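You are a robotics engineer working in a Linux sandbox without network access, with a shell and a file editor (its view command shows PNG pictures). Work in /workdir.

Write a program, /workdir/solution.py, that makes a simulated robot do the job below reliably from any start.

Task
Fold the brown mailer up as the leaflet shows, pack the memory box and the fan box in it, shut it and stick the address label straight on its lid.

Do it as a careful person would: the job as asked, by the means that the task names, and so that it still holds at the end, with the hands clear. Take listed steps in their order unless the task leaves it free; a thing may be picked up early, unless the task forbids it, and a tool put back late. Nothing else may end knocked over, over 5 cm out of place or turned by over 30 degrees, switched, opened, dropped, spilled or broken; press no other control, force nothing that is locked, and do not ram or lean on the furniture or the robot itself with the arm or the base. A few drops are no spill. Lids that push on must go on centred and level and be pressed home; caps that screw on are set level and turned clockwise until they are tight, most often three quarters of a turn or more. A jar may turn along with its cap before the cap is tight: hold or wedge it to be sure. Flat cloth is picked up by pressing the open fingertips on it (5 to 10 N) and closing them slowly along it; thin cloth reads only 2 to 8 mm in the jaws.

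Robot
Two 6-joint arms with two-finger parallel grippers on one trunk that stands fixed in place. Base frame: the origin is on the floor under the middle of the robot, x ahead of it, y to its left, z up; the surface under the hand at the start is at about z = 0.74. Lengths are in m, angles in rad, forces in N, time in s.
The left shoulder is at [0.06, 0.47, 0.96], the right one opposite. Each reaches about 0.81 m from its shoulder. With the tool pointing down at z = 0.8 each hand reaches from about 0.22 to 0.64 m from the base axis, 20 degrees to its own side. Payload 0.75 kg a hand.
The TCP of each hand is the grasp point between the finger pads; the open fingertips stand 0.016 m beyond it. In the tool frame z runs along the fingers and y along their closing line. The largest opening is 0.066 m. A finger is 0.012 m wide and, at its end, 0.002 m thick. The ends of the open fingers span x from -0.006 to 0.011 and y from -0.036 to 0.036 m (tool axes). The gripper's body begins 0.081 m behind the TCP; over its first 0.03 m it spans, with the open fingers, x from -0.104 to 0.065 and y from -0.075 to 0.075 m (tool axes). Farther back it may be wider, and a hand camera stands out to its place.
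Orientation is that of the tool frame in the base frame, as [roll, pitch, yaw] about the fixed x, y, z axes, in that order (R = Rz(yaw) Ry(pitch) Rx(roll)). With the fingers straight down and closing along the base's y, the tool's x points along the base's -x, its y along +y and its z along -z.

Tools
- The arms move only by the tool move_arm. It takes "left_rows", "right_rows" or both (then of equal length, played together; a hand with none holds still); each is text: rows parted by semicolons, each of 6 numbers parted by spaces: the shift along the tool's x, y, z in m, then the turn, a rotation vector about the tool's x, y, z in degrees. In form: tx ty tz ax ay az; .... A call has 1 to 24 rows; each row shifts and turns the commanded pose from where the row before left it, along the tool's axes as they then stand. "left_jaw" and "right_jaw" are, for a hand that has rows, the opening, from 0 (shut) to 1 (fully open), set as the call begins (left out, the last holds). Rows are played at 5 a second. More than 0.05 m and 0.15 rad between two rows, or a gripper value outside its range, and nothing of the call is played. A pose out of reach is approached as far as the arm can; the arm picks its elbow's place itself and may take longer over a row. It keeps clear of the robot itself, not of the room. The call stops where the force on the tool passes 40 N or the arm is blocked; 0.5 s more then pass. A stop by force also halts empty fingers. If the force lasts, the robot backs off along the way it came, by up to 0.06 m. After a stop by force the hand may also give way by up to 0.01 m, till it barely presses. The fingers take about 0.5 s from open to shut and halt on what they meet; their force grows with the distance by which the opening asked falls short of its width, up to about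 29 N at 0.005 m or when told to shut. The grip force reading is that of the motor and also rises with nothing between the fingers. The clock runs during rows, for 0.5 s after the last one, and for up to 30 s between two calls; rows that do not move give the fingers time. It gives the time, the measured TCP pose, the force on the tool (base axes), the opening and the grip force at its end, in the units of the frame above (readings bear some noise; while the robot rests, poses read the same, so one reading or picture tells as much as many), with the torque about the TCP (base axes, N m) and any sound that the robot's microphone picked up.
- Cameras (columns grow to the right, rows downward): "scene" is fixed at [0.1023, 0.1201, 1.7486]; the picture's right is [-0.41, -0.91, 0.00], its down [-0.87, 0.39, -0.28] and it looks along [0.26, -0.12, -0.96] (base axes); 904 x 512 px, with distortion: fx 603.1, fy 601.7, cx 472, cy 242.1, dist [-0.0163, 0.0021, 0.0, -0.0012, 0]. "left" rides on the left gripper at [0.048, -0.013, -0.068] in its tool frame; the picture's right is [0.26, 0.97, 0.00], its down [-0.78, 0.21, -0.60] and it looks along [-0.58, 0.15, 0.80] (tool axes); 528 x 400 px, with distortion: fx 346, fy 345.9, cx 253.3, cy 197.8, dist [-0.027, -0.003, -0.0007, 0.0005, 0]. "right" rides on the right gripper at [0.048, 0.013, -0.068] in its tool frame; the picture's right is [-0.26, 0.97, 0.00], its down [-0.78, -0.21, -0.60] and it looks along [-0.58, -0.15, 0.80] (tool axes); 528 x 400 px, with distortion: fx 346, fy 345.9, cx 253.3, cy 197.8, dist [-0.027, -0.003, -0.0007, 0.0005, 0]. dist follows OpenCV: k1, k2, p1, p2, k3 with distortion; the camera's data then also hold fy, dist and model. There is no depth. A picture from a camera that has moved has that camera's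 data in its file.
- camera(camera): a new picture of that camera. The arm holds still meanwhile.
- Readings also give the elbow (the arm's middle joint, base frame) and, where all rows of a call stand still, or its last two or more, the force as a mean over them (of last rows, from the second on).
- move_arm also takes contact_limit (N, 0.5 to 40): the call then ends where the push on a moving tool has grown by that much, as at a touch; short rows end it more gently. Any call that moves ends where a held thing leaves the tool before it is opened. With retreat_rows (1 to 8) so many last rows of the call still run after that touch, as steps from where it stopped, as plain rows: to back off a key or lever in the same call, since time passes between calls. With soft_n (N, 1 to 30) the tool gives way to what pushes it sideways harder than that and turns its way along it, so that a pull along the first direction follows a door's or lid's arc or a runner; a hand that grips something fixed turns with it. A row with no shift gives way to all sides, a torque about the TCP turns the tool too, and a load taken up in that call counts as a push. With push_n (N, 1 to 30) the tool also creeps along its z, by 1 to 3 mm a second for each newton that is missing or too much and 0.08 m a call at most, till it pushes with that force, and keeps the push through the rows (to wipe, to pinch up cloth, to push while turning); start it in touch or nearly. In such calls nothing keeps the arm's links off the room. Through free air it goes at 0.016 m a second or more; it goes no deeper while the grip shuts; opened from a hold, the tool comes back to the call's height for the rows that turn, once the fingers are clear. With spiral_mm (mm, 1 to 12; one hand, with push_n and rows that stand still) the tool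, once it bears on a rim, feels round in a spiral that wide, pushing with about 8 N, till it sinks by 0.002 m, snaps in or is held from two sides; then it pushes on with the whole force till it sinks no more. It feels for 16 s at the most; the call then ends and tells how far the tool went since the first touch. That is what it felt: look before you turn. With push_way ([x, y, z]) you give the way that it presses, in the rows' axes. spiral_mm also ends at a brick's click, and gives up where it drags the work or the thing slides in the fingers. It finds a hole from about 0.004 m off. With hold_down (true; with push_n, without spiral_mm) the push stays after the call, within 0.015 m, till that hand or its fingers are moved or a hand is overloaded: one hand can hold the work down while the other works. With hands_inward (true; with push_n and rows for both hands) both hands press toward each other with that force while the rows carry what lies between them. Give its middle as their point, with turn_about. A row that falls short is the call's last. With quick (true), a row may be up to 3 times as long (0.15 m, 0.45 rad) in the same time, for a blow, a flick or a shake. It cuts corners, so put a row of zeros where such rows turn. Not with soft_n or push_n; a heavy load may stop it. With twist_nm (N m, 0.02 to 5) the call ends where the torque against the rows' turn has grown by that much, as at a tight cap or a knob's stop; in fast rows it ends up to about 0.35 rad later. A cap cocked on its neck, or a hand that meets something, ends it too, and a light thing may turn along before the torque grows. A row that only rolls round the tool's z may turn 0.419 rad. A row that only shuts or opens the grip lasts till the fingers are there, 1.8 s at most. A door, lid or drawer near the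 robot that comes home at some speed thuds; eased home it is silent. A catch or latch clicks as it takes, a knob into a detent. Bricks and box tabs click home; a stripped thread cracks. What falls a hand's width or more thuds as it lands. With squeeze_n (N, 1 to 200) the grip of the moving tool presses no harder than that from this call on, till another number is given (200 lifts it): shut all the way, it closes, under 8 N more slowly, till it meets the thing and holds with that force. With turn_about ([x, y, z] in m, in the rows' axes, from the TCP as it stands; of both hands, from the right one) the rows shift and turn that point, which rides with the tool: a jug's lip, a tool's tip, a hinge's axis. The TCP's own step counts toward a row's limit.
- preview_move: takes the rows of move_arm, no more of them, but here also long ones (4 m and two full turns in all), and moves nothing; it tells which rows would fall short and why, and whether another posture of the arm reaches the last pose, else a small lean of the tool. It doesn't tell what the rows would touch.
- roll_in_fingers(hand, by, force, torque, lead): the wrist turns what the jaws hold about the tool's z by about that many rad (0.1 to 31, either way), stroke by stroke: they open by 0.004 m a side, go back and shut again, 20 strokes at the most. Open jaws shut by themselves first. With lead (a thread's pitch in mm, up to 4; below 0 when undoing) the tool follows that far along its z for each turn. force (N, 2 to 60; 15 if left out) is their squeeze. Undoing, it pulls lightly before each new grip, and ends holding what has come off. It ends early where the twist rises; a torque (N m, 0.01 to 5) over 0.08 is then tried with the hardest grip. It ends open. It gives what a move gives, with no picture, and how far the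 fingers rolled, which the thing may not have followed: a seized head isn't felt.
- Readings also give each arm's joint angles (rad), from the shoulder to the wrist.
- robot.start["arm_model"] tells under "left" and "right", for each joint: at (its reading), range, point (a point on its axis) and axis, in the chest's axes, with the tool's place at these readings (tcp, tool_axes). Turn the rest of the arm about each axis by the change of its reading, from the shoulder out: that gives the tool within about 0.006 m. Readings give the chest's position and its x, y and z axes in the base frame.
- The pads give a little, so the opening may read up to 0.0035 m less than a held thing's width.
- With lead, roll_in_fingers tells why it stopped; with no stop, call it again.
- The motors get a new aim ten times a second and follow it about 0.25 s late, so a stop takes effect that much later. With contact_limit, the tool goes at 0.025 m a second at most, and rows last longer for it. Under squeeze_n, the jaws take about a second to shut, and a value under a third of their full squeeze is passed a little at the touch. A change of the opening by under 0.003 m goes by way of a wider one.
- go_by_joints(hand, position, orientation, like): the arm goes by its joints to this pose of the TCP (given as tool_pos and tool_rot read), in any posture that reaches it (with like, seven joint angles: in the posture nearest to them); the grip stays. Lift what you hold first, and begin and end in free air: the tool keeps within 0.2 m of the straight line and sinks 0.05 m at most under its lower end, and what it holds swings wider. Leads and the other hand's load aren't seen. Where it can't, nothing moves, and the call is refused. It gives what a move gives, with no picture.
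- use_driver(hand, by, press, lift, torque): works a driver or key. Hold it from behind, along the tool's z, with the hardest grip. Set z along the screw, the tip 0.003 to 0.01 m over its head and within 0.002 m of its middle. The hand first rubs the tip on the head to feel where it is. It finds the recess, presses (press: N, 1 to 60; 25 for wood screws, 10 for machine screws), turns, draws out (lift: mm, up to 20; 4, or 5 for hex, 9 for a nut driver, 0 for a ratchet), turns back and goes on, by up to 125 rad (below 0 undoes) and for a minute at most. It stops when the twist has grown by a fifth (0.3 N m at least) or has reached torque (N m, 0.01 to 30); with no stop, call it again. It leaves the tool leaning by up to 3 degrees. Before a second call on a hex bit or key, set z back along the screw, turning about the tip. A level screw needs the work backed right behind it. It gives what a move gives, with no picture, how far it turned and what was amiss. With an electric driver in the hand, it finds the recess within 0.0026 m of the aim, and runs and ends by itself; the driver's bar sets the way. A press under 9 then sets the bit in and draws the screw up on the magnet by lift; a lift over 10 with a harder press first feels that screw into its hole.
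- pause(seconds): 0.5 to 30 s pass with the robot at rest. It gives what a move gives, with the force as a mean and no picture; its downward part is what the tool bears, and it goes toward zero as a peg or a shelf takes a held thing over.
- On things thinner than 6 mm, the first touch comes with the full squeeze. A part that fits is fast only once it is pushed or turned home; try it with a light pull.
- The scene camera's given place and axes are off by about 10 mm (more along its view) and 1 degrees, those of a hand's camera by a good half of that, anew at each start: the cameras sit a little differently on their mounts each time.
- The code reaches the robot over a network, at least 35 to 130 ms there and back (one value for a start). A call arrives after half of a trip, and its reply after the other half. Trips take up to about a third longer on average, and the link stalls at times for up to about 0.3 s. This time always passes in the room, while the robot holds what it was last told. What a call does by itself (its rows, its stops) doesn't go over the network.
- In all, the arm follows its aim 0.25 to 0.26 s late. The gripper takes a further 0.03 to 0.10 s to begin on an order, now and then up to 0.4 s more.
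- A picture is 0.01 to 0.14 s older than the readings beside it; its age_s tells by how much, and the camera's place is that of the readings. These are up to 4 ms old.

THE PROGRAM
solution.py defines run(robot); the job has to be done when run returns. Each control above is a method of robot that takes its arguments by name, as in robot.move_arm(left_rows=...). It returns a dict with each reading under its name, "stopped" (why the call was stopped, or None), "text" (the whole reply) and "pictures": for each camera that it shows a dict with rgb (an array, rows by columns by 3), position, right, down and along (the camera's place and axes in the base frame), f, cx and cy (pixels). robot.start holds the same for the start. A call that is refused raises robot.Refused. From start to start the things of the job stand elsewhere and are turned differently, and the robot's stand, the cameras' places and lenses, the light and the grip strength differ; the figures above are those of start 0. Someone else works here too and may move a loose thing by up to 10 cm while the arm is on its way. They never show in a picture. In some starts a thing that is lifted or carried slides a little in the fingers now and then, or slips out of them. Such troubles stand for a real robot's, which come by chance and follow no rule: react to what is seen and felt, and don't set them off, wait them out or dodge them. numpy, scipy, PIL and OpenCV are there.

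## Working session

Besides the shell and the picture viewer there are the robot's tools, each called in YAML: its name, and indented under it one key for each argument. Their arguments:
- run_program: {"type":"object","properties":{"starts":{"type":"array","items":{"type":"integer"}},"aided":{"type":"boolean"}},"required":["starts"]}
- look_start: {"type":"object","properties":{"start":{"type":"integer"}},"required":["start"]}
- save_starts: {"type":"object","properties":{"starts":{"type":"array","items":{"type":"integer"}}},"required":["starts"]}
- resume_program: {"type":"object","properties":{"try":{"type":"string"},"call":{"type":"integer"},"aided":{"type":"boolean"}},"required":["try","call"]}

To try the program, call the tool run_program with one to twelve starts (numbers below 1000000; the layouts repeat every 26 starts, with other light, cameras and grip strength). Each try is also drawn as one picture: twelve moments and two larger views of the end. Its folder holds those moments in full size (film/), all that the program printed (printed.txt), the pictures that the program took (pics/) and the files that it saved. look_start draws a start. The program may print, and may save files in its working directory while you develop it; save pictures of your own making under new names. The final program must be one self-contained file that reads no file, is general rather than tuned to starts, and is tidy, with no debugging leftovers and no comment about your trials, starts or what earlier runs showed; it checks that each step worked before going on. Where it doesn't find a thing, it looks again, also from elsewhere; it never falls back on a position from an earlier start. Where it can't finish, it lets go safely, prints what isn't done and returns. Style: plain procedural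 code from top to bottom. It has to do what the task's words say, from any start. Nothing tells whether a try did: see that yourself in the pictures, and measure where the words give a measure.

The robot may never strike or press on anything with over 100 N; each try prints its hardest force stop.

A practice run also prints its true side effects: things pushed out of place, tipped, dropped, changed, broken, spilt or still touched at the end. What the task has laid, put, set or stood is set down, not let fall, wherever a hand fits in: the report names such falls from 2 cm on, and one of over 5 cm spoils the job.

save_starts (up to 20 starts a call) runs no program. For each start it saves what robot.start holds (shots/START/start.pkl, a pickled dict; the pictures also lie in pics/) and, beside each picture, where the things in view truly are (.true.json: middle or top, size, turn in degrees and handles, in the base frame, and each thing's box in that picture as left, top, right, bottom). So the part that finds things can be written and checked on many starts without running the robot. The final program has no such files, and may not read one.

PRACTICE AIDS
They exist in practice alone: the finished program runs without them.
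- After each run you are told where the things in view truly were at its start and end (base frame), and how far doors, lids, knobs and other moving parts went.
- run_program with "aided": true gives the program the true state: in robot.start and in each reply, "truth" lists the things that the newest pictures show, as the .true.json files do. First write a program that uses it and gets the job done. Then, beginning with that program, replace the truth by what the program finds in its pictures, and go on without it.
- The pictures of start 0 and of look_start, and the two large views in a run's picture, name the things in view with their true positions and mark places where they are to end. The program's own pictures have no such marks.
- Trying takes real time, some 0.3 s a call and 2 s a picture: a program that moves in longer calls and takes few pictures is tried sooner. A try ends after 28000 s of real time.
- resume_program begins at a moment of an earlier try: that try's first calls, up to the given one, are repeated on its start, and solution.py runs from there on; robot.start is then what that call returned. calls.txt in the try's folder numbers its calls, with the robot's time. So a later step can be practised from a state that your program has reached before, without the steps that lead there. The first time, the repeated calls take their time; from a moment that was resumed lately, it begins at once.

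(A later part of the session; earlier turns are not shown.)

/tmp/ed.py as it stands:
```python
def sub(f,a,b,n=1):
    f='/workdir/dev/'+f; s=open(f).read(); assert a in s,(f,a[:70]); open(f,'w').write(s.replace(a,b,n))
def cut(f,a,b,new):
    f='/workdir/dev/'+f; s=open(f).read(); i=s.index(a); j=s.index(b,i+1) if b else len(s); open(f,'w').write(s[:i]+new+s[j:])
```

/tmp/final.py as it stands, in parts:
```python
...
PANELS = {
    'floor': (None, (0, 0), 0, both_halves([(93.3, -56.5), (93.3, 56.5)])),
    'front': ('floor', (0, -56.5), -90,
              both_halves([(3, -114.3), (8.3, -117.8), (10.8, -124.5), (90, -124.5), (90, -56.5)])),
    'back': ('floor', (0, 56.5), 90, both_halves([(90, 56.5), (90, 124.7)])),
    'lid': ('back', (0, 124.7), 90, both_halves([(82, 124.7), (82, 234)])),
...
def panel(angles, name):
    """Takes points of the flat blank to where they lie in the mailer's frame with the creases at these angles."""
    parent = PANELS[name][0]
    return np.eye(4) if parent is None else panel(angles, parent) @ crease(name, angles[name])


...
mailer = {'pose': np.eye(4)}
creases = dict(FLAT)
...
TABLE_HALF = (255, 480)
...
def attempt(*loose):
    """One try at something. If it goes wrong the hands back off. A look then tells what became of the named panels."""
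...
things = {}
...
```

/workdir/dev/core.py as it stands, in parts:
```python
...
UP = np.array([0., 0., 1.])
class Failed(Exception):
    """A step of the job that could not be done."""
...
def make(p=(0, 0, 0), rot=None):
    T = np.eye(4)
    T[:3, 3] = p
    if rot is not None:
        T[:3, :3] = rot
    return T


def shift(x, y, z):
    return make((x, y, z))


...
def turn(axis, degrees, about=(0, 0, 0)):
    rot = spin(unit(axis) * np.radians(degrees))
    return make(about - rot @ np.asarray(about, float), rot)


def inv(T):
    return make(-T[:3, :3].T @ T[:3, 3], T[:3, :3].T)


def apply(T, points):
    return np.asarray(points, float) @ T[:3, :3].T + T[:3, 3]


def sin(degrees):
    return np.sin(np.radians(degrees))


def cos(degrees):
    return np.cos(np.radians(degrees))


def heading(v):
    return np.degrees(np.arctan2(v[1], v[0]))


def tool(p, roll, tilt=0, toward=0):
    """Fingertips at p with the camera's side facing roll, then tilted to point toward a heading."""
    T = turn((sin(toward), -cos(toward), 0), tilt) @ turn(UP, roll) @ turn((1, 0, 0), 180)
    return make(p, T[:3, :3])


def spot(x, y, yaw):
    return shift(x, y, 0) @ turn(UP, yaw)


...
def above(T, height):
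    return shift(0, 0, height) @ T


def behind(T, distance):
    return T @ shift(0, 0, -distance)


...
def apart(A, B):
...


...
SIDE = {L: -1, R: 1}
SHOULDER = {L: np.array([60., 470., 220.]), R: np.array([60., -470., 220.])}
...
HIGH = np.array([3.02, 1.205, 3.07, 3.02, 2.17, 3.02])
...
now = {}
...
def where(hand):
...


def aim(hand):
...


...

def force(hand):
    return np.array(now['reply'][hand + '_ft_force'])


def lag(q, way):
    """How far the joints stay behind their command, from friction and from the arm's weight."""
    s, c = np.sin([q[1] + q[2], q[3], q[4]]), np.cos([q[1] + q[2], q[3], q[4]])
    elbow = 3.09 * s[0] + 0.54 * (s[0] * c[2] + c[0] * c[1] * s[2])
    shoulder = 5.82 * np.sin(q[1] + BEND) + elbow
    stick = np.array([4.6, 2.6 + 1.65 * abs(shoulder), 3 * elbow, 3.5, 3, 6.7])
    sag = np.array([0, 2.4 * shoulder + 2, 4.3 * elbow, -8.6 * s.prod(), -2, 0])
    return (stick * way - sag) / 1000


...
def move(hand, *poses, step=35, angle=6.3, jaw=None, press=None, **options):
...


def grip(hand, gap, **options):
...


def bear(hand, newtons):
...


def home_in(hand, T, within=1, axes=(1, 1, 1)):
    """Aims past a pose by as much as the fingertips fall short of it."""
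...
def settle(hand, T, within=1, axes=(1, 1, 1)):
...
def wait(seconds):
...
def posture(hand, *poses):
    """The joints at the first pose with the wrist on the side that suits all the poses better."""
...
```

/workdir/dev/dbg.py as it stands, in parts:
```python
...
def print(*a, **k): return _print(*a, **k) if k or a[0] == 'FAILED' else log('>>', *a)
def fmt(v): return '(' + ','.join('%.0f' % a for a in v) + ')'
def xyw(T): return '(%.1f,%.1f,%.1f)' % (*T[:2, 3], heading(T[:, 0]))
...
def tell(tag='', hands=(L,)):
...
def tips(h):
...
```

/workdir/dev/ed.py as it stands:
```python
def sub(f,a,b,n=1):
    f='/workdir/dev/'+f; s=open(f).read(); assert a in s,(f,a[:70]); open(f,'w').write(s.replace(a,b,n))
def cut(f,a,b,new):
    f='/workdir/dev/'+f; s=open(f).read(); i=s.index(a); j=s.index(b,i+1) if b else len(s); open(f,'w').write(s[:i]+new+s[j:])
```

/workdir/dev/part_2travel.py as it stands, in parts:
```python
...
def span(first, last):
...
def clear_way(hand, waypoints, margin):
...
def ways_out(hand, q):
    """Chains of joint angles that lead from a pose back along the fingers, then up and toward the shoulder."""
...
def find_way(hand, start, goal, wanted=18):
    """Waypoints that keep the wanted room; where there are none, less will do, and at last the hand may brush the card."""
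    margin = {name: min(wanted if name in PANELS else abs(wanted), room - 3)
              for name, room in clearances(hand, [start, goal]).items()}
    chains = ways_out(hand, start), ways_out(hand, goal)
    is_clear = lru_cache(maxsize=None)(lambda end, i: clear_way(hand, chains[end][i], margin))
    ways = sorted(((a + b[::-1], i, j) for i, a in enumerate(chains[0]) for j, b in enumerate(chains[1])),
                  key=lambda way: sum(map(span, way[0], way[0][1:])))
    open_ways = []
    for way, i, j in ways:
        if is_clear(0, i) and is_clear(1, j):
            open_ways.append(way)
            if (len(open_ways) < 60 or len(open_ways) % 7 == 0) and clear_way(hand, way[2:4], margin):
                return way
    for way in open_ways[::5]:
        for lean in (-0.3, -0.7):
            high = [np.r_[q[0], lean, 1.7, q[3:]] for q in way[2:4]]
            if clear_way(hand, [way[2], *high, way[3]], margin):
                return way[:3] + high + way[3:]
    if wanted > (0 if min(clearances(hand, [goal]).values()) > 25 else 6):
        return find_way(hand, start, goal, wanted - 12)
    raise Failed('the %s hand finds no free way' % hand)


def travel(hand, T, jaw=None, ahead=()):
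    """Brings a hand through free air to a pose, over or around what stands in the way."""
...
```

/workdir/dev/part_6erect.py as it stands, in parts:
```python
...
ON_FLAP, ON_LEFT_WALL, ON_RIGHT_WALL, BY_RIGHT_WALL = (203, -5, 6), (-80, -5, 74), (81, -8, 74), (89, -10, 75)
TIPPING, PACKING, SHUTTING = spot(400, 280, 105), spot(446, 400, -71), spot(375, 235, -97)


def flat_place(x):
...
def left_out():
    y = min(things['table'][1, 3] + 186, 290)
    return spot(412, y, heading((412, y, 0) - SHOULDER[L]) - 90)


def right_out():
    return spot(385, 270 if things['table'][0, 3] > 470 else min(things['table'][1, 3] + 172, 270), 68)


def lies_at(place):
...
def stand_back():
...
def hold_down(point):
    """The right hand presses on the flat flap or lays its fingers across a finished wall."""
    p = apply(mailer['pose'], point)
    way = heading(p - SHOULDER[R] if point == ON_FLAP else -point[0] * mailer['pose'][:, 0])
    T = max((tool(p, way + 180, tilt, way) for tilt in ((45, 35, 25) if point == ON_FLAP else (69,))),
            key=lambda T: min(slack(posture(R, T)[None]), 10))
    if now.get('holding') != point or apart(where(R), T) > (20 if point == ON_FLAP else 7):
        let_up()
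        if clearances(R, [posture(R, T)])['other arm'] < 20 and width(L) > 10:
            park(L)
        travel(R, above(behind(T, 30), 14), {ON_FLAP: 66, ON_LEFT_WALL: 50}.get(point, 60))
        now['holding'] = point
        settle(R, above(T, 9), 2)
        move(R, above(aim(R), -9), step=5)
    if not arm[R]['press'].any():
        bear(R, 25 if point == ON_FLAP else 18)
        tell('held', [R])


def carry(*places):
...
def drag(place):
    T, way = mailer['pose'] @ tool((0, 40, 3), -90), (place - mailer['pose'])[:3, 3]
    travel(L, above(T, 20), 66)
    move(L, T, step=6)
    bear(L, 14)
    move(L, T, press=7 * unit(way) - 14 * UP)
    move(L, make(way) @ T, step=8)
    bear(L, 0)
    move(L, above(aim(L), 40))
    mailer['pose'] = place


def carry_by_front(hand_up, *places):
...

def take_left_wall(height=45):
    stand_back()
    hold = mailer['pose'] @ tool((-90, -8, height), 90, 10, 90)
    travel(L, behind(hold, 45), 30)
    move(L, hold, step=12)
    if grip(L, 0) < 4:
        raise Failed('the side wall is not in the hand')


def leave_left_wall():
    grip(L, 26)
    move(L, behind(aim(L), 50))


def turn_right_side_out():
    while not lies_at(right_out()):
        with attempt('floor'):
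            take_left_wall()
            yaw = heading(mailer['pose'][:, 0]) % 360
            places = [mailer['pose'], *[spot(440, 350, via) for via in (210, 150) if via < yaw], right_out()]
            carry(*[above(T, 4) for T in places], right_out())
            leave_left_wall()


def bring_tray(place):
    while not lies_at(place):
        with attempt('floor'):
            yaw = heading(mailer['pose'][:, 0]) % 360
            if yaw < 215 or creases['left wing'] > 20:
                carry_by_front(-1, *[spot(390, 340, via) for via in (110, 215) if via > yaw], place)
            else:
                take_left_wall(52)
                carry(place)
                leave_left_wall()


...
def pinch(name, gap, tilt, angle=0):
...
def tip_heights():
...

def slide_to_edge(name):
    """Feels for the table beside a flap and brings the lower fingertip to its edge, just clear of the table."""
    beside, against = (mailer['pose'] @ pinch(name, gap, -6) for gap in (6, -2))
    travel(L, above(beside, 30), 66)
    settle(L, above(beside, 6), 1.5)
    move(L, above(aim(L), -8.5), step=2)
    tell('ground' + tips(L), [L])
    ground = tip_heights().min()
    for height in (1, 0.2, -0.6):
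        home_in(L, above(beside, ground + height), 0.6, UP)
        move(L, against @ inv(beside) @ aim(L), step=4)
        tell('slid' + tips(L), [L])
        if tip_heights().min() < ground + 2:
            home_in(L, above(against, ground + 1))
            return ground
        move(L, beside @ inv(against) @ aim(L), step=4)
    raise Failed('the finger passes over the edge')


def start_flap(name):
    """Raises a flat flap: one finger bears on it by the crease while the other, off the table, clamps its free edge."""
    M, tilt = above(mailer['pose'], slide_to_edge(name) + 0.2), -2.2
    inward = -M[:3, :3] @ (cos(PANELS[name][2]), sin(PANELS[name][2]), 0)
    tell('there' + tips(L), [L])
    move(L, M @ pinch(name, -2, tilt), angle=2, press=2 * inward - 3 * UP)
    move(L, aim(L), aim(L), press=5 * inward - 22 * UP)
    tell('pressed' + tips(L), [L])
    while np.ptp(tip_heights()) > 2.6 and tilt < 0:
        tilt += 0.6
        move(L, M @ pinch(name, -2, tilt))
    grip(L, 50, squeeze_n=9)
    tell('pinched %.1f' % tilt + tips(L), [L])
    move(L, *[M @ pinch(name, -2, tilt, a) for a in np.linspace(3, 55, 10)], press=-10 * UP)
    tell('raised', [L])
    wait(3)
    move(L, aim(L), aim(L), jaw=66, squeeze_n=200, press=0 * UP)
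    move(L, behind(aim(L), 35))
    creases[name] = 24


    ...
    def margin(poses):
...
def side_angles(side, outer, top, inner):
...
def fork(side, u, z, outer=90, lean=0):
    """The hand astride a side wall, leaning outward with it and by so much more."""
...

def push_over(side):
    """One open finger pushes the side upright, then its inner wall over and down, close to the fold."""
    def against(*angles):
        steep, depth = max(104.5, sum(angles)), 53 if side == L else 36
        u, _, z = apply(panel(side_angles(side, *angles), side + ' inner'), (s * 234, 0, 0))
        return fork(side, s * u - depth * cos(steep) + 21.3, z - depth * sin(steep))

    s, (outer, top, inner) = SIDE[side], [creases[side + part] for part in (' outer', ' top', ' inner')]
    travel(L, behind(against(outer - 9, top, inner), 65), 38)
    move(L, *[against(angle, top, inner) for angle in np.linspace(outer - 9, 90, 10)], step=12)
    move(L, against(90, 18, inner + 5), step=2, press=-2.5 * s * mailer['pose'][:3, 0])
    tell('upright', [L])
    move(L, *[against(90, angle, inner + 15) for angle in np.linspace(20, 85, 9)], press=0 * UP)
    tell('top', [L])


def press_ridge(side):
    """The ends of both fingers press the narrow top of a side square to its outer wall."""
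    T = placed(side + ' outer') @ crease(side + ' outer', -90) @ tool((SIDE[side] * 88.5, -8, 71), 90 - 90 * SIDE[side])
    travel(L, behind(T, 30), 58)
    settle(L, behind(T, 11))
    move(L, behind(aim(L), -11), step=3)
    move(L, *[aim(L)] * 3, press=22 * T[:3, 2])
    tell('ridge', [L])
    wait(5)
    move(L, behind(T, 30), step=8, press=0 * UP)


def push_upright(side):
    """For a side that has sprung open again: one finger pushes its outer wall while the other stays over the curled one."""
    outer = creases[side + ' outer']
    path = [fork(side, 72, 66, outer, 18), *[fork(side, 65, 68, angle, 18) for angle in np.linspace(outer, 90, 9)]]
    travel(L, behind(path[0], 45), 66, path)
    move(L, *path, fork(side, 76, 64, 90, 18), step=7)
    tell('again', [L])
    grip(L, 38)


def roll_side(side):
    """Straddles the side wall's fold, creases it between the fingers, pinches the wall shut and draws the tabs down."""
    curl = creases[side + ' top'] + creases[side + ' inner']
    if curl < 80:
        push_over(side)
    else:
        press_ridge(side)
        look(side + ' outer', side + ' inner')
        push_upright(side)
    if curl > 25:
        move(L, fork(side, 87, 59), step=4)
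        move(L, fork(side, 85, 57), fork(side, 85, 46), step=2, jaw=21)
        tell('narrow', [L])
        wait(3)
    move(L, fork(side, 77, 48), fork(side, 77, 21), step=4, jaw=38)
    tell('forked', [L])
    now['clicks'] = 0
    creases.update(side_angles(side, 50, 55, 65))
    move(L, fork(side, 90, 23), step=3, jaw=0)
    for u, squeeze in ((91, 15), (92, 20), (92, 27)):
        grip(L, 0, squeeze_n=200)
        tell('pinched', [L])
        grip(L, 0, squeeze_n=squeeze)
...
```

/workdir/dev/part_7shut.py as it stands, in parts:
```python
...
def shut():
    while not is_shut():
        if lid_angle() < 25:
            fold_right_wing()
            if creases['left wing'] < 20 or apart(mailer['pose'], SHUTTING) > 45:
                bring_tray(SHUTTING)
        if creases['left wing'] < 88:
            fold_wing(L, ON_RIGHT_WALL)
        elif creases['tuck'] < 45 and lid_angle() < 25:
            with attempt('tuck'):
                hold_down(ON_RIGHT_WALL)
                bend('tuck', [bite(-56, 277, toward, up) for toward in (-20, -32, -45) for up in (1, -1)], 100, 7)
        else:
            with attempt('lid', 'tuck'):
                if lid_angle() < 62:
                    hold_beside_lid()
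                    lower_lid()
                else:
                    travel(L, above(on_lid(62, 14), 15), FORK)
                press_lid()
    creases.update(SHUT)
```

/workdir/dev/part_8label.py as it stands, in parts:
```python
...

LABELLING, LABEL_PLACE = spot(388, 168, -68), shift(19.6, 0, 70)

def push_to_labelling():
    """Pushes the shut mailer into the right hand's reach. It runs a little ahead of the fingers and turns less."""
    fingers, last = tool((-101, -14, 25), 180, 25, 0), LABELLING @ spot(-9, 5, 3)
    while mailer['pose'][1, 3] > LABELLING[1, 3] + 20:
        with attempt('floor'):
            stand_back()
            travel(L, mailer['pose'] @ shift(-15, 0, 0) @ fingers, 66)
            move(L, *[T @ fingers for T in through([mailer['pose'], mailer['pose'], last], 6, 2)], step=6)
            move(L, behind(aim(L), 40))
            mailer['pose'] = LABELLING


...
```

```bash
cd /workdir/dev; cat > _e.py <<'E'
from ed import *
f='part_2travel.py'
sub(f,'''    chains = ways_out(hand, start), ways_out(hand, goal)
''','''    sweeping = {**margin, **{name: max(margin[name], min(wanted, 5)) for name in PANELS}}
    chains = ways_out(hand, start), ways_out(hand, goal)
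''')
sub(f,'''            if (len(open_ways) < 60 or len(open_ways) % 7 == 0) and clear_way(hand, way[2:4], margin):
                return way
''','''            if len(open_ways) < 60 or len(open_ways) % 7 == 0:
                if clear_way(hand, way[2:4], sweeping if span(*way[2:4]) > 0.8 else margin):
                    return way
''')
sub(f,'[way[2], *high, way[3]], margin)','[way[2], *high, way[3]], sweeping)')
f='part_6erect.py'
sub(f,'''TIPPING, PACKING, SHUTTING = spot(400, 280, 105), spot(446, 400, -71), spot(375, 235, -97)

''','''TIPPING, PACKING = spot(400, 280, 105), spot(446, 400, -71)
SHUTTING, LABELLING = (375, 235, -97), (388, 168, -68)


def off_edge(x, y, yaw, room=62):
    """A place for the mailer, moved as far from the table's front edge as it needs to be."""
    return spot(max(x, things['table'][0, 3] - TABLE_HALF[0] + room), y, yaw)

''')
sub(f,"return spot(412, y, heading((412, y, 0) - SHOULDER[L]) - 90)","return off_edge(412, y, heading((412, y, 0) - SHOULDER[L]) - 90, 88)")
sub(f,"return spot(385, 270 if","return off_edge(385, 270 if")
sub(f,"bear(R, 25 if","bear(R, 22 if")
cut(f,'def take_left_wall','def leave_left_wall','''def left_wall_hold(height):
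    return mailer['pose'] @ tool((-90, -8, height), 90, 10, 90)


def take_left_wall(height=45):
    stand_back()
    travel(L, behind(left_wall_hold(height), 45), 30)
    move(L, left_wall_hold(height), step=12)
    if grip(L, 0) < 4:
        raise Failed('the side wall is not in the hand')


''')
cut(f,'def turn_right_side_out','def bring_tray','''def turn_right_side_out():
    """Half a turn takes all the range that the wrist has, so it must start from the right place."""
    while not lies_at(right_out()):
        with attempt('floor'):
            yaw = heading(mailer['pose'][:, 0]) % 360
            if yaw > 200 and not 0 < posture(L, left_wall_hold(45))[5] < HIGH[5] - 0.03:
                carry_by_front(1, left_out() @ turn(UP, -4))
            else:
                take_left_wall()
                places = [mailer['pose'], *[spot(440, 350, via) for via in (210, 150) if via < yaw], right_out()]
                carry(*[above(T, 4) for T in places], right_out())
                leave_left_wall()


''')
cut(f,'def slide_to_edge',"    tell('there'",'''def slide_to_edge(name, inward):
    """Feels for the table beside a flap, then nudges its edge with the lower fingertip. Gives the blank's pose as felt."""
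    beside, against = (mailer['pose'] @ pinch(name, gap, -6) for gap in (6, -1))
    travel(L, above(beside, 30), 66)
    settle(L, above(beside, 6), 1.5)
    move(L, above(aim(L), -8.5), step=2)
    tell('ground' + tips(L), [L])
    ground = tip_heights().min()
    for height in (1, 0.2, -0.6):
        home_in(L, above(beside, ground + height), 0.6, UP)
        move(L, against @ inv(beside) @ aim(L), step=4)
        tell('slid' + tips(L), [L])
        if tip_heights().min() < ground + 2:
            home_in(L, above(against, ground + 0.9), 0.6, UP)
            tell('lifted' + tips(L), [L])
            for _ in range(4):
                move(L, make(2 * inward) @ aim(L))
                beyond = (where(L) - against)[:3, 3] @ inward
                if beyond > 0:
                    break
            return make(max(beyond, 0) * inward + (ground + 0.2) * UP) @ mailer['pose']
        move(L, beside @ inv(against) @ aim(L), step=4)
    raise Failed('the finger passes over the edge')


def start_flap(name):
    """Raises a flat flap: one finger bears on it by the crease while the other, off the table, clamps its free edge."""
    inward = -mailer['pose'][:3, :3] @ (cos(PANELS[name][2]), sin(PANELS[name][2]), 0)
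    M, tilt = slide_to_edge(name, inward), -2.2
''')
cut(f,'def push_over','def press_ridge','''def push_over(side, curl):
    """One open finger pushes the side upright, then its inner wall over and down; close to the fold unless it is fresh."""
    def against(*angles):
        steep = max(104.5, sum(angles))
        u, _, z = apply(panel(side_angles(side, *angles), side + ' inner'), (s * 234, 0, 0))
        return fork(side, s * u - depth * cos(steep) + 24.3, z - depth * sin(steep))

    s, outer, top, inner = SIDE[side], creases[side + ' outer'] - 9, 0.56 * curl, 0.44 * curl
    depth, bent = (53, 39) if curl > 25 else (36, 17)
    travel(L, behind(against(outer, top, inner), 65), 44)
    move(L, *[against(angle, top, inner) for angle in np.linspace(outer, 90, 10)], step=12)
    move(L, against(90, 18, bent - 10), step=2, press=-2.5 * s * mailer['pose'][:3, 0])
    tell('upright', [L])
    move(L, *[against(90, angle, bent) for angle in np.linspace(20, 85, 9)], press=0 * UP)
    tell('top', [L])


''')
sub(f,'''    tell('again', [L])
    grip(L, 38)''','''    tell('again', [L])
    grip(L, 44)''')
sub(f,'push_over(side)\n','push_over(side, curl)\n')
cut(f,"        move(L, fork(side, 87, 59), step=4)","    move(L, fork(side, 77, 48)",'''        move(L, fork(side, 86, 64, 90, 14), step=4, angle=3)
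        home_in(L, aim(L), 1, UP)
        grip(L, 19)
        tell('closed', [L])
        move(L, fork(side, 86, 48, 90, 7), step=2)
        tell('narrow', [L])
        wait(3)
    else:
        move(L, fork(side, 82, 55), step=4)
''')
f='part_7shut.py'
sub(f,"apart(mailer['pose'], SHUTTING) > 45","apart(mailer['pose'], off_edge(*SHUTTING)) > 45")
sub(f,"bring_tray(SHUTTING)","bring_tray(off_edge(*SHUTTING))")
f='part_8label.py'
sub(f,"LABELLING, LABEL_PLACE = spot(388, 168, -68), shift(19.6, 0, 70)","LABEL_PLACE = shift(19.6, 0, 70)")
sub(f,"""    fingers, last = tool((-101, -14, 25), 180, 25, 0), LABELLING @ spot(-9, 5, 3)
    while mailer['pose'][1, 3] > LABELLING[1, 3] + 20:""","""    place = off_edge(*LABELLING)
    fingers, last = tool((-101, -14, 25), 180, 25, 0), place @ spot(-9, 5, 3)
    while mailer['pose'][1, 3] > place[1, 3] + 20:""")
sub(f,"mailer['pose'] = LABELLING","mailer['pose'] = place")
cut('core.py','def force(hand)','def lag(','')
sub('dbg.py','def fmt(v)',"def force(hand): return np.array(now['reply'][hand + '_ft_force'])\ndef fmt(v)")
E
python3 _e.py; cd ..; dev/b -; dev/m all F
```

```text
04:39:58
1  940/ 13 {SWEPT fold_front: {leaflet: 5}, drag: 96, sets: rm310,30,90 lm441,399,-71 rf310,30,90 lf441,399,-71 }
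0  943/ 16 {sets: rf475,-45,90 rm310,30,90 lm441,399,-71 rf310,30,90 lf441,399,-71 , drag: 67}
2  931/ 12 {sets: lm550,75,-60 lm355,120,-90 lm441,399,-71 rf370,30,90 lf441,399,-71 }
3  934/ 16 {drag: 67, sets: rm310,30,90 lm441,399,-71 rf310,30,90 lf441,399,-71 }
4  926/ 15 {sets: rf295,-30,120 rm355,-105,-150 lf441,399,-71 rm310,30,-90 lm441,399,-71 , SWEPT fold_front: {leaflet: 8}, drag: 192}
5  916/ 16 {drag: 30, l:push_round<fold_ear: {beyond: 0}, sets: rm310,30,90 lm441,399,-71 rf310,30,90 lf441,399,-71 , r:take_box<bring_box: {feeder: 2}}
6  915/ 16 {sets: rm400,-45,-30 lm441,399,-71 rf310,30,90 lf441,399,-71 , drag: 26}
7  907/ 15 {sets: lm355,15,0 lm441,399,-71 rf310,30,90 lf441,399,-71 }
8  904/ 17 {sets: lm310,15,150 lm441,399,-71 rf310,30,90 lf441,399,-71 }
9  914/ 16 {sets: lf340,0,30 lf441,399,-71 rm310,30,-90 lm441,399,-71 , drag: 42, r:take_box<bring_box: {feeder: 1}}
10  915/ 12 {sets: rm430,15,60 rf295,30,150 lm441,399,-71 lf441,399,-71 , drag: 31}
11  891/ 14 {sets: lm430,0,-90 lm441,399,-71 lf441,399,-71 , drag: 60}
12  945/ 15 {drag: 143, sets: rm310,30,90 lm441,399,-71 rf310,30,90 lf441,399,-71 }
13  883/ 15 {drag: 103, sets: lm441,399,-71 rf310,30,90 lf441,399,-71 }
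14  921/ 14 {SWEPT fold_front: {leaflet: 5}, drag: 110, sets: rm310,30,90 lm441,399,-71 rf310,30,90 lf441,399,-71 }
15  907/ 15 {sets: rm310,15,150 lm441,399,-71 rf310,30,90 lf441,399,-71 , drag: 71}
16  912/ 15 {sets: rf340,0,30 lf441,399,-71 lm310,30,90 lm441,399,-71 }
17  880/ 12 {sets: lm441,399,-71 rf310,30,90 lf441,399,-71 }
18  915/ 13 {sets: rm310,15,150 lm441,399,-71 rf310,30,90 lf441,399,-71 , drag: 31}
19  880/ 13 {sets: lm441,399,-71 rf310,30,-90 lf441,399,-71 }
20  929/ 14 {drag: 90, sets: rm310,30,90 lm441,399,-71 rf310,30,90 lf441,399,-71 }
21  873/ 11 {sets: lm430,0,-60 lm441,399,-71 lf441,399,-71 , drag: 79}
22  913/ 16 {sets: rm310,15,150 lm441,399,-71 rf310,30,90 lf441,399,-71 , drag: 9}
23  878/ 13 {drag: 43, sets: lf441,399,-71 rm310,30,-90 lm441,399,-71 }
24  921/ 14 {sets: rm355,0,30 lm441,399,-71 rf310,30,-90 lf441,399,-71 }
25  914/ 14 {drag: 30, sets: rm310,30,90 lm441,399,-71 rf310,30,90 lf441,399,-71 }
```

```bash
cd /workdir; dev/b fold_left_side
```

```text
04:43:14
```

run_program:
  starts: [181,168,177]
  aided: true

```text
start 181: the program ran to its end; ended at 947 s after 483 calls; force stops 0; side effects: mailer right inner is still touched; picture: runs/075_start181/film.png
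truly, at the start (base frame, m): brown mailer middle [0.404, 0.244, 0.741], turned -95.0 degrees; memory box middle [0.479, -0.156, 0.748], turned 93.0 degrees; brown mailer inside top [0.408, 0.244, 0.743], turned -95.0 degrees; fan box middle [0.366, -0.147, 0.751], turned 158.0 degrees; address label middle [0.394, -0.305, 0.815], turned -93.0 degrees; brown mailer front wall middle [0.314, 0.251, 0.741], turned to 0.0 degrees (shut 90.0, open 0.0); brown mailer right front ear middle [0.306, 0.137, 0.741], turned to -0.0 degrees (shut 90.0, open 0.0); brown mailer right outer wall middle [0.393, 0.117, 0.741], turned to -0.0 degrees (shut 90.0, open 0.0); label feeder middle [0.42, -0.306, 0.777], turned -93.0 degrees; brown mailer back wall middle [0.494, 0.236, 0.741], turned to -0.0 degrees (shut 90.0, open 0.0); brown mailer right wall top middle [0.39, 0.08, 0.741], turned to 0.0 degrees (shut 90.0, open 0.0); brown mailer left front ear middle [0.325, 0.366, 0.741], turned to -0.0 degrees (shut 90.0, open 0.0); brown mailer right back ear middle [0.483, 0.122, 0.741], turned to 0.0 degrees (shut 90.0, open 0.0); brown mailer left outer wall middle [0.415, 0.371, 0.741], turned to -0.0 degrees (shut 90.0, open 0.0); brown mailer right inner wall middle [0.387, 0.043, 0.741], turned to 0.0 degrees (shut 90.0, open 0.0); brown mailer left back ear middle [0.502, 0.351, 0.741], turned to 0.0 degrees (shut 90.0, open 0.0)
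truly, at the end (base frame, m): brown mailer middle [0.412, 0.259, 0.742], turned -119.0 degrees; memory box middle [0.479, -0.156, 0.748], turned 93.0 degrees; brown mailer inside top [0.416, 0.257, 0.743], turned -119.0 degrees; fan box middle [0.366, -0.147, 0.751], turned 158.0 degrees; address label middle [0.394, -0.305, 0.815], turned -93.0 degrees; brown mailer right inner wall middle [0.313, 0.083, 0.741], turned to 0.4 degrees (shut 90.0, open 0.0); brown mailer right wall top middle [0.331, 0.115, 0.741], turned to -0.4 degrees (shut 90.0, open 0.0); brown mailer right outer wall middle [0.35, 0.148, 0.742], turned to -0.0 degrees (shut 90.0, open 0.0); brown mailer right front ear middle [0.301, 0.189, 0.774], turned to -4.7 degrees (shut 90.0, open 0.0); brown mailer right back ear middle [0.409, 0.128, 0.774], turned to -0.8 degrees (shut 90.0, open 0.0); brown mailer right lid wing middle [0.423, 0.13, 0.863], turned to 0.4 degrees (shut 90.0, open 0.0); brown mailer tuck flap middle [0.486, 0.217, 0.948], turned to 0.1 degrees (shut 90.0, open 0.0); brown mailer front wall middle [0.359, 0.288, 0.775], turned to 83.1 degrees (shut 90.0, open 0.0); brown mailer back wall middle [0.465, 0.229, 0.775], turned to 82.0 degrees (shut 90.0, open 0.0); brown mailer lid middle [0.476, 0.223, 0.863], turned to 0.4 degrees (shut 90.0, open 0.0); brown mailer left lid wing middle [0.528, 0.317, 0.863], turned to 0.9 degrees (shut 90.0, open 0.0)
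truly, parts that move: brown mailer front wall turns from 90 (shut) to 0 (open) degrees: 0 at the start, 0 to 144.2 on the way, 83.1 at the end; brown mailer right front ear turns from 90 (shut) to 0 (open) degrees: -0 at the start, -17.1 to -0 on the way, -4.7 at the end; brown mailer right outer wall turns from 90 (shut) to 0 (open) degrees: -0 at the start, -5.7 to 1.2 on the way, -0 at the end; brown mailer back wall turns from 90 (shut) to 0 (open) degrees: -0 at the start, -0.1 to 140.8 on the way, 82 at the end; brown mailer right wall top turns from 90 (shut) to 0 (open) degrees: 0 at the start, -0.6 to 3.1 on the way, -0.4 at the end; brown mailer left front ear turns from 90 (shut) to 0 (open) degrees: -0 at the start, -17.1 to 138.5 on the way, 81.8 at the end; brown mailer right back ear turns from 90 (shut) to 0 (open) degrees: 0 at the start, -9.7 to 0.6 on the way, -0.8 at the end; brown mailer left outer wall turns from 90 (shut) to 0 (open) degrees: -0 at the start, -0.1 to 90.4 on the way, 51.4 at the end
FAILED fold_left_side

start 168: the program ran to its end; ended at 798 s after 391 calls; force stops 0; side effects: mailer right inner is still touched; picture: runs/075_start168/film.png
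truly, at the start (base frame, m): brown mailer middle [0.314, 0.224, 0.741], turned -87.0 degrees; memory box middle [0.409, -0.04, 0.748], turned -161.0 degrees; brown mailer inside top [0.318, 0.224, 0.743], turned -87.0 degrees; fan box middle [0.406, -0.139, 0.751], turned -8.0 degrees; address label middle [0.331, -0.268, 0.815], turned -101.0 degrees; brown mailer right outer wall middle [0.321, 0.096, 0.741], turned to -0.0 degrees (shut 90.0, open 0.0); label feeder middle [0.356, -0.272, 0.777], turned -101.0 degrees; brown mailer right wall top middle [0.323, 0.059, 0.741], turned to 0.0 degrees (shut 90.0, open 0.0); brown mailer right front ear middle [0.231, 0.104, 0.741], turned to -0.0 degrees (shut 90.0, open 0.0); brown mailer right back ear middle [0.409, 0.114, 0.741], turned to 0.0 degrees (shut 90.0, open 0.0); brown mailer front wall middle [0.224, 0.219, 0.741], turned to -0.0 degrees (shut 90.0, open 0.0); brown mailer back wall middle [0.405, 0.229, 0.741], turned to -0.0 degrees (shut 90.0, open 0.0); brown mailer right inner wall middle [0.325, 0.022, 0.741], turned to 0.0 degrees (shut 90.0, open 0.0); brown mailer right lid wing middle [0.499, 0.126, 0.741], turned to 0.0 degrees (shut 90.0, open 0.0); brown mailer lid middle [0.493, 0.233, 0.741], turned to -0.0 degrees (shut 90.0, open 0.0); brown mailer left outer wall middle [0.307, 0.351, 0.741], turned to -0.0 degrees (shut 90.0, open 0.0)
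truly, at the end (base frame, m): brown mailer middle [0.406, 0.293, 0.742], turned -114.0 degrees; memory box middle [0.409, -0.04, 0.748], turned -161.0 degrees; brown mailer inside top [0.41, 0.292, 0.743], turned -114.0 degrees; fan box middle [0.406, -0.139, 0.751], turned -8.0 degrees; address label middle [0.331, -0.268, 0.815], turned -101.0 degrees; brown mailer right inner wall middle [0.323, 0.11, 0.741], turned to 0.4 degrees (shut 90.0, open 0.0); brown mailer left wall top middle [0.444, 0.376, 0.81], turned to 86.2 degrees (shut 90.0, open 0.0); brown mailer right wall top middle [0.339, 0.143, 0.741], turned to -0.3 degrees (shut 90.0, open 0.0); brown mailer left lid wing middle [0.511, 0.364, 0.864], turned to 0.5 degrees (shut 90.0, open 0.0); brown mailer left inner wall middle [0.442, 0.372, 0.777], turned to 93.1 degrees (shut 90.0, open 0.0); brown mailer left outer wall middle [0.445, 0.379, 0.776], turned to 89.6 degrees (shut 90.0, open 0.0); brown mailer right outer wall middle [0.354, 0.177, 0.742], turned to -0.0 degrees (shut 90.0, open 0.0); brown mailer left front ear middle [0.412, 0.39, 0.777], turned to 89.5 degrees (shut 90.0, open 0.0); brown mailer left back ear middle [0.474, 0.362, 0.776], turned to 89.5 degrees (shut 90.0, open 0.0); brown mailer right front ear middle [0.302, 0.214, 0.774], turned to -6.1 degrees (shut 90.0, open 0.0); brown mailer lid middle [0.467, 0.266, 0.864], turned to -1.1 degrees (shut 90.0, open 0.0)
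truly, parts that move: brown mailer right outer wall turns from 90 (shut) to 0 (open) degrees: -0 at the start, -4.7 to 1.4 on the way, -0 at the end; brown mailer right wall top turns from 90 (shut) to 0 (open) degrees: 0 at the start, -0.5 to 2.9 on the way, -0.3 at the end; brown mailer right front ear turns from 90 (shut) to 0 (open) degrees: -0 at the start, -18.2 to -0 on the way, -6.1 at the end; brown mailer right back ear turns from 90 (shut) to 0 (open) degrees: 0 at the start, -16.5 to 0.6 on the way, -15.7 at the end; brown mailer front wall turns from 90 (shut) to 0 (open) degrees: -0 at the start, -0 to 144.6 on the way, 83.7 at the end; brown mailer back wall turns from 90 (shut) to 0 (open) degrees: -0 at the start, -0.1 to 149.7 on the way, 85.9 at the end; brown mailer right inner wall turns from 90 (shut) to 0 (open) degrees: 0 at the start, 0 to 4.1 on the way, 0.4 at the end; brown mailer right lid wing turns from 90 (shut) to 0 (open) degrees: 0 at the start, 0 to 0.7 on the way, 0.4 at the end

start 177: the program ran to its end; ended at 730 s after 379 calls; force stops 0; side effects: mailer right inner is still touched; picture: runs/075_start177/film.png
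truly, at the start (base frame, m): brown mailer middle [0.353, 0.404, 0.741], turned -97.0 degrees; memory box middle [0.347, 0.097, 0.748], turned -171.0 degrees; brown mailer inside top [0.357, 0.404, 0.743], turned -97.0 degrees; fan box middle [0.327, -0.018, 0.751], turned -156.0 degrees; address label middle [0.342, -0.154, 0.815], turned -78.0 degrees; label feeder middle [0.367, -0.148, 0.777], turned -78.0 degrees; brown mailer right inner wall middle [0.327, 0.204, 0.741], turned to 0.0 degrees (shut 90.0, open 0.0); brown mailer front wall middle [0.264, 0.416, 0.741], turned to 0.0 degrees (shut 90.0, open 0.0); brown mailer left outer wall middle [0.369, 0.531, 0.741], turned to -0.0 degrees (shut 90.0, open 0.0); brown mailer left front ear middle [0.279, 0.53, 0.741], turned to -0.0 degrees (shut 90.0, open 0.0); brown mailer back wall middle [0.443, 0.393, 0.741], turned to -0.0 degrees (shut 90.0, open 0.0); brown mailer right wall top middle [0.332, 0.241, 0.741], turned to 0.0 degrees (shut 90.0, open 0.0); brown mailer left wall top middle [0.374, 0.568, 0.741], turned to 0.0 degrees (shut 90.0, open 0.0); brown mailer right front ear middle [0.25, 0.302, 0.741], turned to -0.0 degrees (shut 90.0, open 0.0); brown mailer left back ear middle [0.456, 0.507, 0.741], turned to 0.0 degrees (shut 90.0, open 0.0); brown mailer right outer wall middle [0.337, 0.278, 0.741], turned to -0.0 degrees (shut 90.0, open 0.0)
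truly, at the end (base frame, m): brown mailer middle [0.41, 0.287, 0.742], turned -117.0 degrees; memory box middle [0.433, -0.003, 0.748], turned -60.0 degrees; brown mailer inside top [0.413, 0.286, 0.743], turned -117.0 degrees; fan box middle [0.327, -0.018, 0.751], turned -156.0 degrees; address label middle [0.342, -0.154, 0.815], turned -78.0 degrees; brown mailer right inner wall middle [0.319, 0.107, 0.741], turned to 0.4 degrees (shut 90.0, open 0.0); brown mailer right wall top middle [0.335, 0.14, 0.741], turned to -0.4 degrees (shut 90.0, open 0.0); brown mailer right outer wall middle [0.352, 0.173, 0.742], turned to -0.1 degrees (shut 90.0, open 0.0); brown mailer right front ear middle [0.301, 0.214, 0.774], turned to -10.5 degrees (shut 90.0, open 0.0); brown mailer right back ear middle [0.414, 0.157, 0.774], turned to -5.8 degrees (shut 90.0, open 0.0); brown mailer right lid wing middle [0.422, 0.161, 0.864], turned to 0.6 degrees (shut 90.0, open 0.0); brown mailer tuck flap middle [0.478, 0.253, 0.949], turned to 0.1 degrees (shut 90.0, open 0.0); brown mailer front wall middle [0.356, 0.314, 0.775], turned to 84.2 degrees (shut 90.0, open 0.0); brown mailer back wall middle [0.463, 0.26, 0.776], turned to 84.1 degrees (shut 90.0, open 0.0); brown mailer lid middle [0.471, 0.257, 0.864], turned to 0.6 degrees (shut 90.0, open 0.0); label feeder middle [0.367, -0.148, 0.777], turned -78.0 degrees
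truly, parts that move: brown mailer right inner wall turns from 90 (shut) to 0 (open) degrees: 0 at the start, 0 to 0.5 on the way, 0.4 at the end; brown mailer front wall turns from 90 (shut) to 0 (open) degrees: 0 at the start, 0 to 147.2 on the way, 84.2 at the end; brown mailer left outer wall turns from 90 (shut) to 0 (open) degrees: -0 at the start, -0.1 to 90.4 on the way, 89.6 at the end; brown mailer left front ear turns from 90 (shut) to 0 (open) degrees: -0 at the start, -25.2 to 141.2 on the way, 89.5 at the end; brown mailer back wall turns from 90 (shut) to 0 (open) degrees: -0 at the start, -0.1 to 143.7 on the way, 84.1 at the end; brown mailer right wall top turns from 90 (shut) to 0 (open) degrees: 0 at the start, -0.4 to 0.1 on the way, -0.4 at the end; brown mailer left wall top turns from 90 (shut) to 0 (open) degrees: 0 at the start, -0.9 to 89 on the way, 79.9 at the end; brown mailer right front ear turns from 90 (shut) to 0 (open) degrees: -0 at the start, -25.2 to -0 on the way, -10.5 at the end
```

```bash
cd /workdir; dev/s 075 | cut -c1-200; for s in 168 177 181; do awk '/MARK make_room/{f=1} /MARK fold_back/{f=0} f' runs/075_start$s/log.txt | grep "lifted\|there\|pinched\|raised\|>>" | cut -c1-120; awk '/MARK fold_left_ears/{f=1} f' runs/075_start$s/log.txt | sed -n '/upright/,$p' | cut -c1-130 | head -14; done
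```

```text
075_start168 fm:80 ft:10 mr:2 ff:56 fb:65 BAD#225 fle:56 fls:122
075_start177 fm:76 ft:20 [memory box is not where it was] mr:47 ff:58 fb:66 fle:52 fls:60
075_start181 fm:82 ft:10 mr:2 ff:57 BAD#214 BAD#221 fb:71 BAD#234 BAD#249 BAD#271 fle:50 BAD#295 BAD#310 BAD#340 BAD#355 BAD#385 BAD#400 BAD#434 BAD#449 BAD#482 ath>.Failed: it did not work in several
  #115 lifted tips z 0.6 6.8 l(-36,-93,4)e(-3,-1,-0)F(-0,-2,-3)w66.0
  #117 there tips z 0.2 6.7 l(-36,-89,3)e(-2,-1,-1)F(-3,-5,2)w66.0 M(-0,3,-0)t0
  #121 pinched -1.6 tips z -0.4 2.0 l(-37,-85,1)e(-2,3,-0)F(-1,-7,19)w65.6 M(-0,6,-0)t0
  #122 raised l(-37,-70,29)e(-2,3,-0)F(-3,-8,19)w65.1 M(-0,7,-1)t0 f=54
  #160 lifted tips z 5.7 -0.7 l(-200,1,2)e(-1,1,2)F(-1,-2,5)w65.6
  #161 there tips z 5.7 -0.7 l(-200,1,2)e(-3,1,2)F(-2,-2,4)w65.6
  #166 pinched -1.0 tips z 1.5 -0.5 l(-195,0,1)e(4,0,1)F(-8,2,24)w65.6 M(5,1,1)t0
  #167 raised l(-180,1,29)e(5,1,0)F(-0,-4,20)w62.8 M(7,7,3)t0 li=55
  #309 upright l(-100,-1,86)e(7,-1,0)F(-2,3,-4)w44.3 lfe=90 lbe=90 lo=90 li=28
  #310 top l(-99,1,67)e(1,1,3)F(2,-1,9)w44.0 lo=86 lt=65 li=54
  !! 313 {'stopped': 'stopped in row 2 (left hand): the held thing left the tool; the commanded pose is now the measured one'}
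  #314 closed l(-88,1,65)e(-2,1,2)F(0,-3,0)w17.3 lt=61 li=69
  #315 narrow l(-86,5,53)e(0,5,5)F(0,1,5)w19.0 lo=89 li=93
  #317 forked l(-77,5,25)e(0,5,4)F(-0,2,4)w37.9 lt=57
  #319 pinched l(-88,4,26)e(2,4,3)F(4,-4,0)w8.0 lt=61 li=119
  #321 drawn l(-88,5,22)e(3,5,9)F(4,-1,23)w8.8
  #323 pinched l(-87,-0,25)e(3,-0,1)F(2,-2,-0)w8.3 M(1,1,-0)t2 ro=-4 ri=4
  #325 drawn l(-89,-2,10)e(3,-2,-3)F(0,4,7)w8.3 ro=-0 ri=0
  #327 pinched l(-87,0,26)e(3,0,2)F(3,-2,-0)w8.3 M(1,0,-0)t2 ro=-4 ri=4
  #329 drawn l(-89,-2,10)e(3,-2,-3)F(2,3,10)w8.2 ro=-0 ri=0
#338 look 0.90 0.8s moved (0.3,-0.9,0.4) err (-0.7,0.4,-0.3)t0 lo=49 li=51 
  #346 ridge l(-131,-6,58)e(6,2,-1)F(-20,-1,23)w57.3 lbe=85 lo=52 lt=86 li=26
  #167 lifted tips z 2.1 8.3 l(-34,-94,5)e(1,-2,0)F(1,-3,-4)w66.0
  #169 there tips z 0.8 7.0 l(-34,-90,4)e(1,-2,-1)F(0,-5,2)w66.0
  #173 pinched -1.6 tips z 0.1 2.7 l(-35,-87,1)e(0,2,0)F(1,-9,26)w65.6
  #174 raised l(-35,-73,30)e(0,1,-0)F(0,-11,22)w64.9 f=55
  #209 lifted tips z 7.7 1.0 l(-201,3,4)e(-1,3,1)F(-3,6,-5)w65.8
  #210 there tips z 7.1 0.6 l(-199,3,4)e(-1,3,1)F(-4,7,-4)w65.8 M(3,1,0)t0
  #215 pinched -1.0 tips z 2.7 0.5 l(-192,3,2)e(6,3,1)F(-8,2,25)w65.4 M(9,2,0)t0
  #216 raised l(-178,3,30)e(6,3,1)F(-0,-4,22)w63.0 M(11,7,2)t0 li=54
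  #360 upright l(-100,3,87)e(7,3,1)F(-2,7,-2)w44.1 lfe=90 lbe=90 lo=90 lt=33 li=26
  #361 top l(-99,3,66)e(0,3,2)F(-0,2,6)w44.1 lt=79 li=45
  #363 closed l(-86,-1,64)e(-0,-1,0)F(2,-6,3)w19.8
  #364 narrow l(-87,4,51)e(-1,4,3)F(-2,2,7)w19.7 lt=88 li=65
  #366 forked l(-77,2,22)e(-0,2,1)F(-0,2,4)w37.9
  #368 pinched l(-91,1,23)e(-1,1,0)F(1,-3,2)w8.1 lt=70 li=110
  !! 370 {'heard': 'click, click'}
  #370 drawn l(-91,2,16)e(0,2,3)F(1,2,18)w9.1 lt=80 li=100
#378 look 0.83 0.4s moved (0.0,-0.5,-0.0) err (-0.3,-0.8,0.2)t0 lo=90 li=90 
MARK fold_left_side 379 clock 730 cpu 31 pics 59
  #116 lifted tips z 1.2 7.6 l(-36,-93,4)e(-0,-0,1)F(-1,-3,0)w65.9
  #120 there tips z 0.3 6.3 l(-35,-90,3)e(1,-6,-0)F(-4,-11,12)w65.9
  #124 pinched -1.6 tips z 0.4 2.6 l(-35,-87,2)e(-0,2,0)F(-2,-11,23)w65.6 M(0,5,0)t0
  #125 raised l(-35,-72,30)e(-0,3,-0)F(-4,-10,19)w64.9 M(0,6,-1)t0 f=55
  #160 lifted tips z 7.0 0.1 l(-200,0,4)e(0,2,1)F(-0,2,-2)w66.0
  #161 there tips z 7.1 0.3 l(-199,2,4)e(-1,4,1)F(-1,5,-3)w66.0
  #166 pinched -1.0 tips z 2.2 0.3 l(-193,2,1)e(5,2,1)F(-8,1,28)w65.5 M(7,2,1)t0
  #167 raised l(-179,2,29)e(5,2,0)F(-1,-3,21)w62.8 M(9,6,2)t0 li=54
  #313 upright l(-100,2,86)e(7,2,-0)F(-3,7,-3)w43.9 lfe=89 lo=90 lt=35 li=26
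  #314 top l(-98,2,65)e(1,2,1)F(1,-1,7)w44.5 lt=75 li=53
  #317 closed l(-87,3,64)e(-1,3,1)F(0,-5,3)w20.1
  #318 narrow l(-85,4,51)e(1,4,3)F(0,1,6)w19.4 li=78
  #320 forked l(-76,2,20)e(1,2,-1)F(1,0,4)w38.0
  #322 pinched l(-89,1,22)e(1,1,-1)F(2,-4,1)w8.6 lt=69 li=111
  #324 drawn l(-89,1,15)e(2,1,2)F(2,-0,18)w8.5
  #326 pinched l(-89,-0,22)e(1,-0,-2)F(0,-0,0)w8.1
  #328 drawn l(-90,0,18)e(2,0,5)F(3,-6,26)w8.5
  #330 pinched l(-89,0,23)e(1,0,-1)F(1,-0,0)w8.1
  #332 drawn l(-90,0,20)e(2,0,7)F(3,-9,31)w8.1
#340 look 0.86 0.8s moved (-0.4,0.1,-0.1) err (-0.6,1.0,-0.3)t0 lo=50 li=56 rbe=-14/-1 BAD
  #347 ridge l(-128,-6,61)e(9,3,1)F(-17,-1,21)w57.3 lbe=90 lo=56 lt=82 li=30
#355 look 0.77 1.1s moved (-0.4,0.4,-0.1) err (-1.0,1.4,-0.4)t0 lo=52 li=42 rbe=-14/-1 BAD
```

```bash
cd /workdir/dev; cat > _e.py <<'E'
from ed import *
f='part_6erect.py'
cut(f,"        move(L, fork(side, 86, 64, 90, 14), step=4, angle=3)","    move(L, fork(side, 77, 48)",'''        crease_top(side)
    move(L, fork(side, 82, 55), step=4)
''')
sub(f,'def roll_side(side):','''def crease_top(side):
    """The narrowed, leaning jaws form a notch that keeps the outer wall upright and bears on the inner corner of its top."""
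    move(L, fork(side, 87, 62, 90, 14), fork(side, 88, 66, 90, 45), step=4, angle=4)
    grip(L, 18)
    tell('closed', [L])
    move(L, fork(side, 88, 60, 90, 45), step=2)
    bear(L, 18)
    tell('narrow', [L])
    wait(5)
    move(L, fork(side, 88, 63, 90, 45), step=1, press=0 * UP)
    grip(L, 44)


def roll_side(side):''')
E
python3 _e.py; cd ..; dev/b -; dev/m "2 5 25" F P | cut -c1-100;  dev/b - ; grep -n "look" runs/075_start168/log.txt | sed -n '9,11p' | cut -c1-100; ls -l --time-style=full-iso runs/075_start168/ | cut -c30-120
```

```text
05:14:10
2  939/ 13 {sets: lm550,75,-60 lm355,120,-90 lm441,399,-71 rf370,30,90 lf441,399,-71 }
5  923/ 17 {drag: 30, l:push_round<fold_ear: {beyond: 0}, sets: rm310,30,90 lm441,399,-71 rf310,30,9
25  921/ 17 {drag: 30, sets: rm310,30,90 lm441,399,-71 rf310,30,90 lf441,399,-71 }
05:14:42
44:#248 look 0.90 0.7s moved (-4.1,-2.0,1.5) err (-1.5,0.3,-0.1)t0 
47:#268 look 0.91 0.8s moved (4.1,0.3,0.1) err (-0.5,0.3,-0.0)t0 f=80/79 lfe=88 
52:#291 look 0.89 0.8s moved (0.5,-0.6,0.2) err (-0.5,0.6,0.2)t0 f=83/82 lo=50 li=29 

7740 1970-01-01 00:00:00.000000000 +0000 calls.txt
3440 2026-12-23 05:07:25.559671670 +0000 data.pkl
4096 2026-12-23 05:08:58.619675595 +0000 film
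7890 1970-01-01 00:00:00.000000000 +0000 film.png
6107 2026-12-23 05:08:12.064942882 +0000 log.txt
4096 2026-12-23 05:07:24.507150376 +0000 pics
   0 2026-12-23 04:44:28.351466114 +0000 printed.txt
1274 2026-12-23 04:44:28.034170047 +0000 solution.py
0003 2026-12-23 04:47:45.411621893 +0000 state_find_mailer.pkl
1311 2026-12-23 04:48:04.061571191 +0000 state_find_things.pkl
1579 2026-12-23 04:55:13.503155062 +0000 state_fold_back.pkl
1413 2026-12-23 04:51:20.642907457 +0000 state_fold_front.pkl
1666 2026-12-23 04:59:29.718747021 +0000 state_fold_left_ears.pkl
1645 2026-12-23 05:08:12.064942882 +0000 state_fold_left_side.pkl
1322 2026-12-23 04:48:15.339063738 +0000 state_make_room.pkl
```

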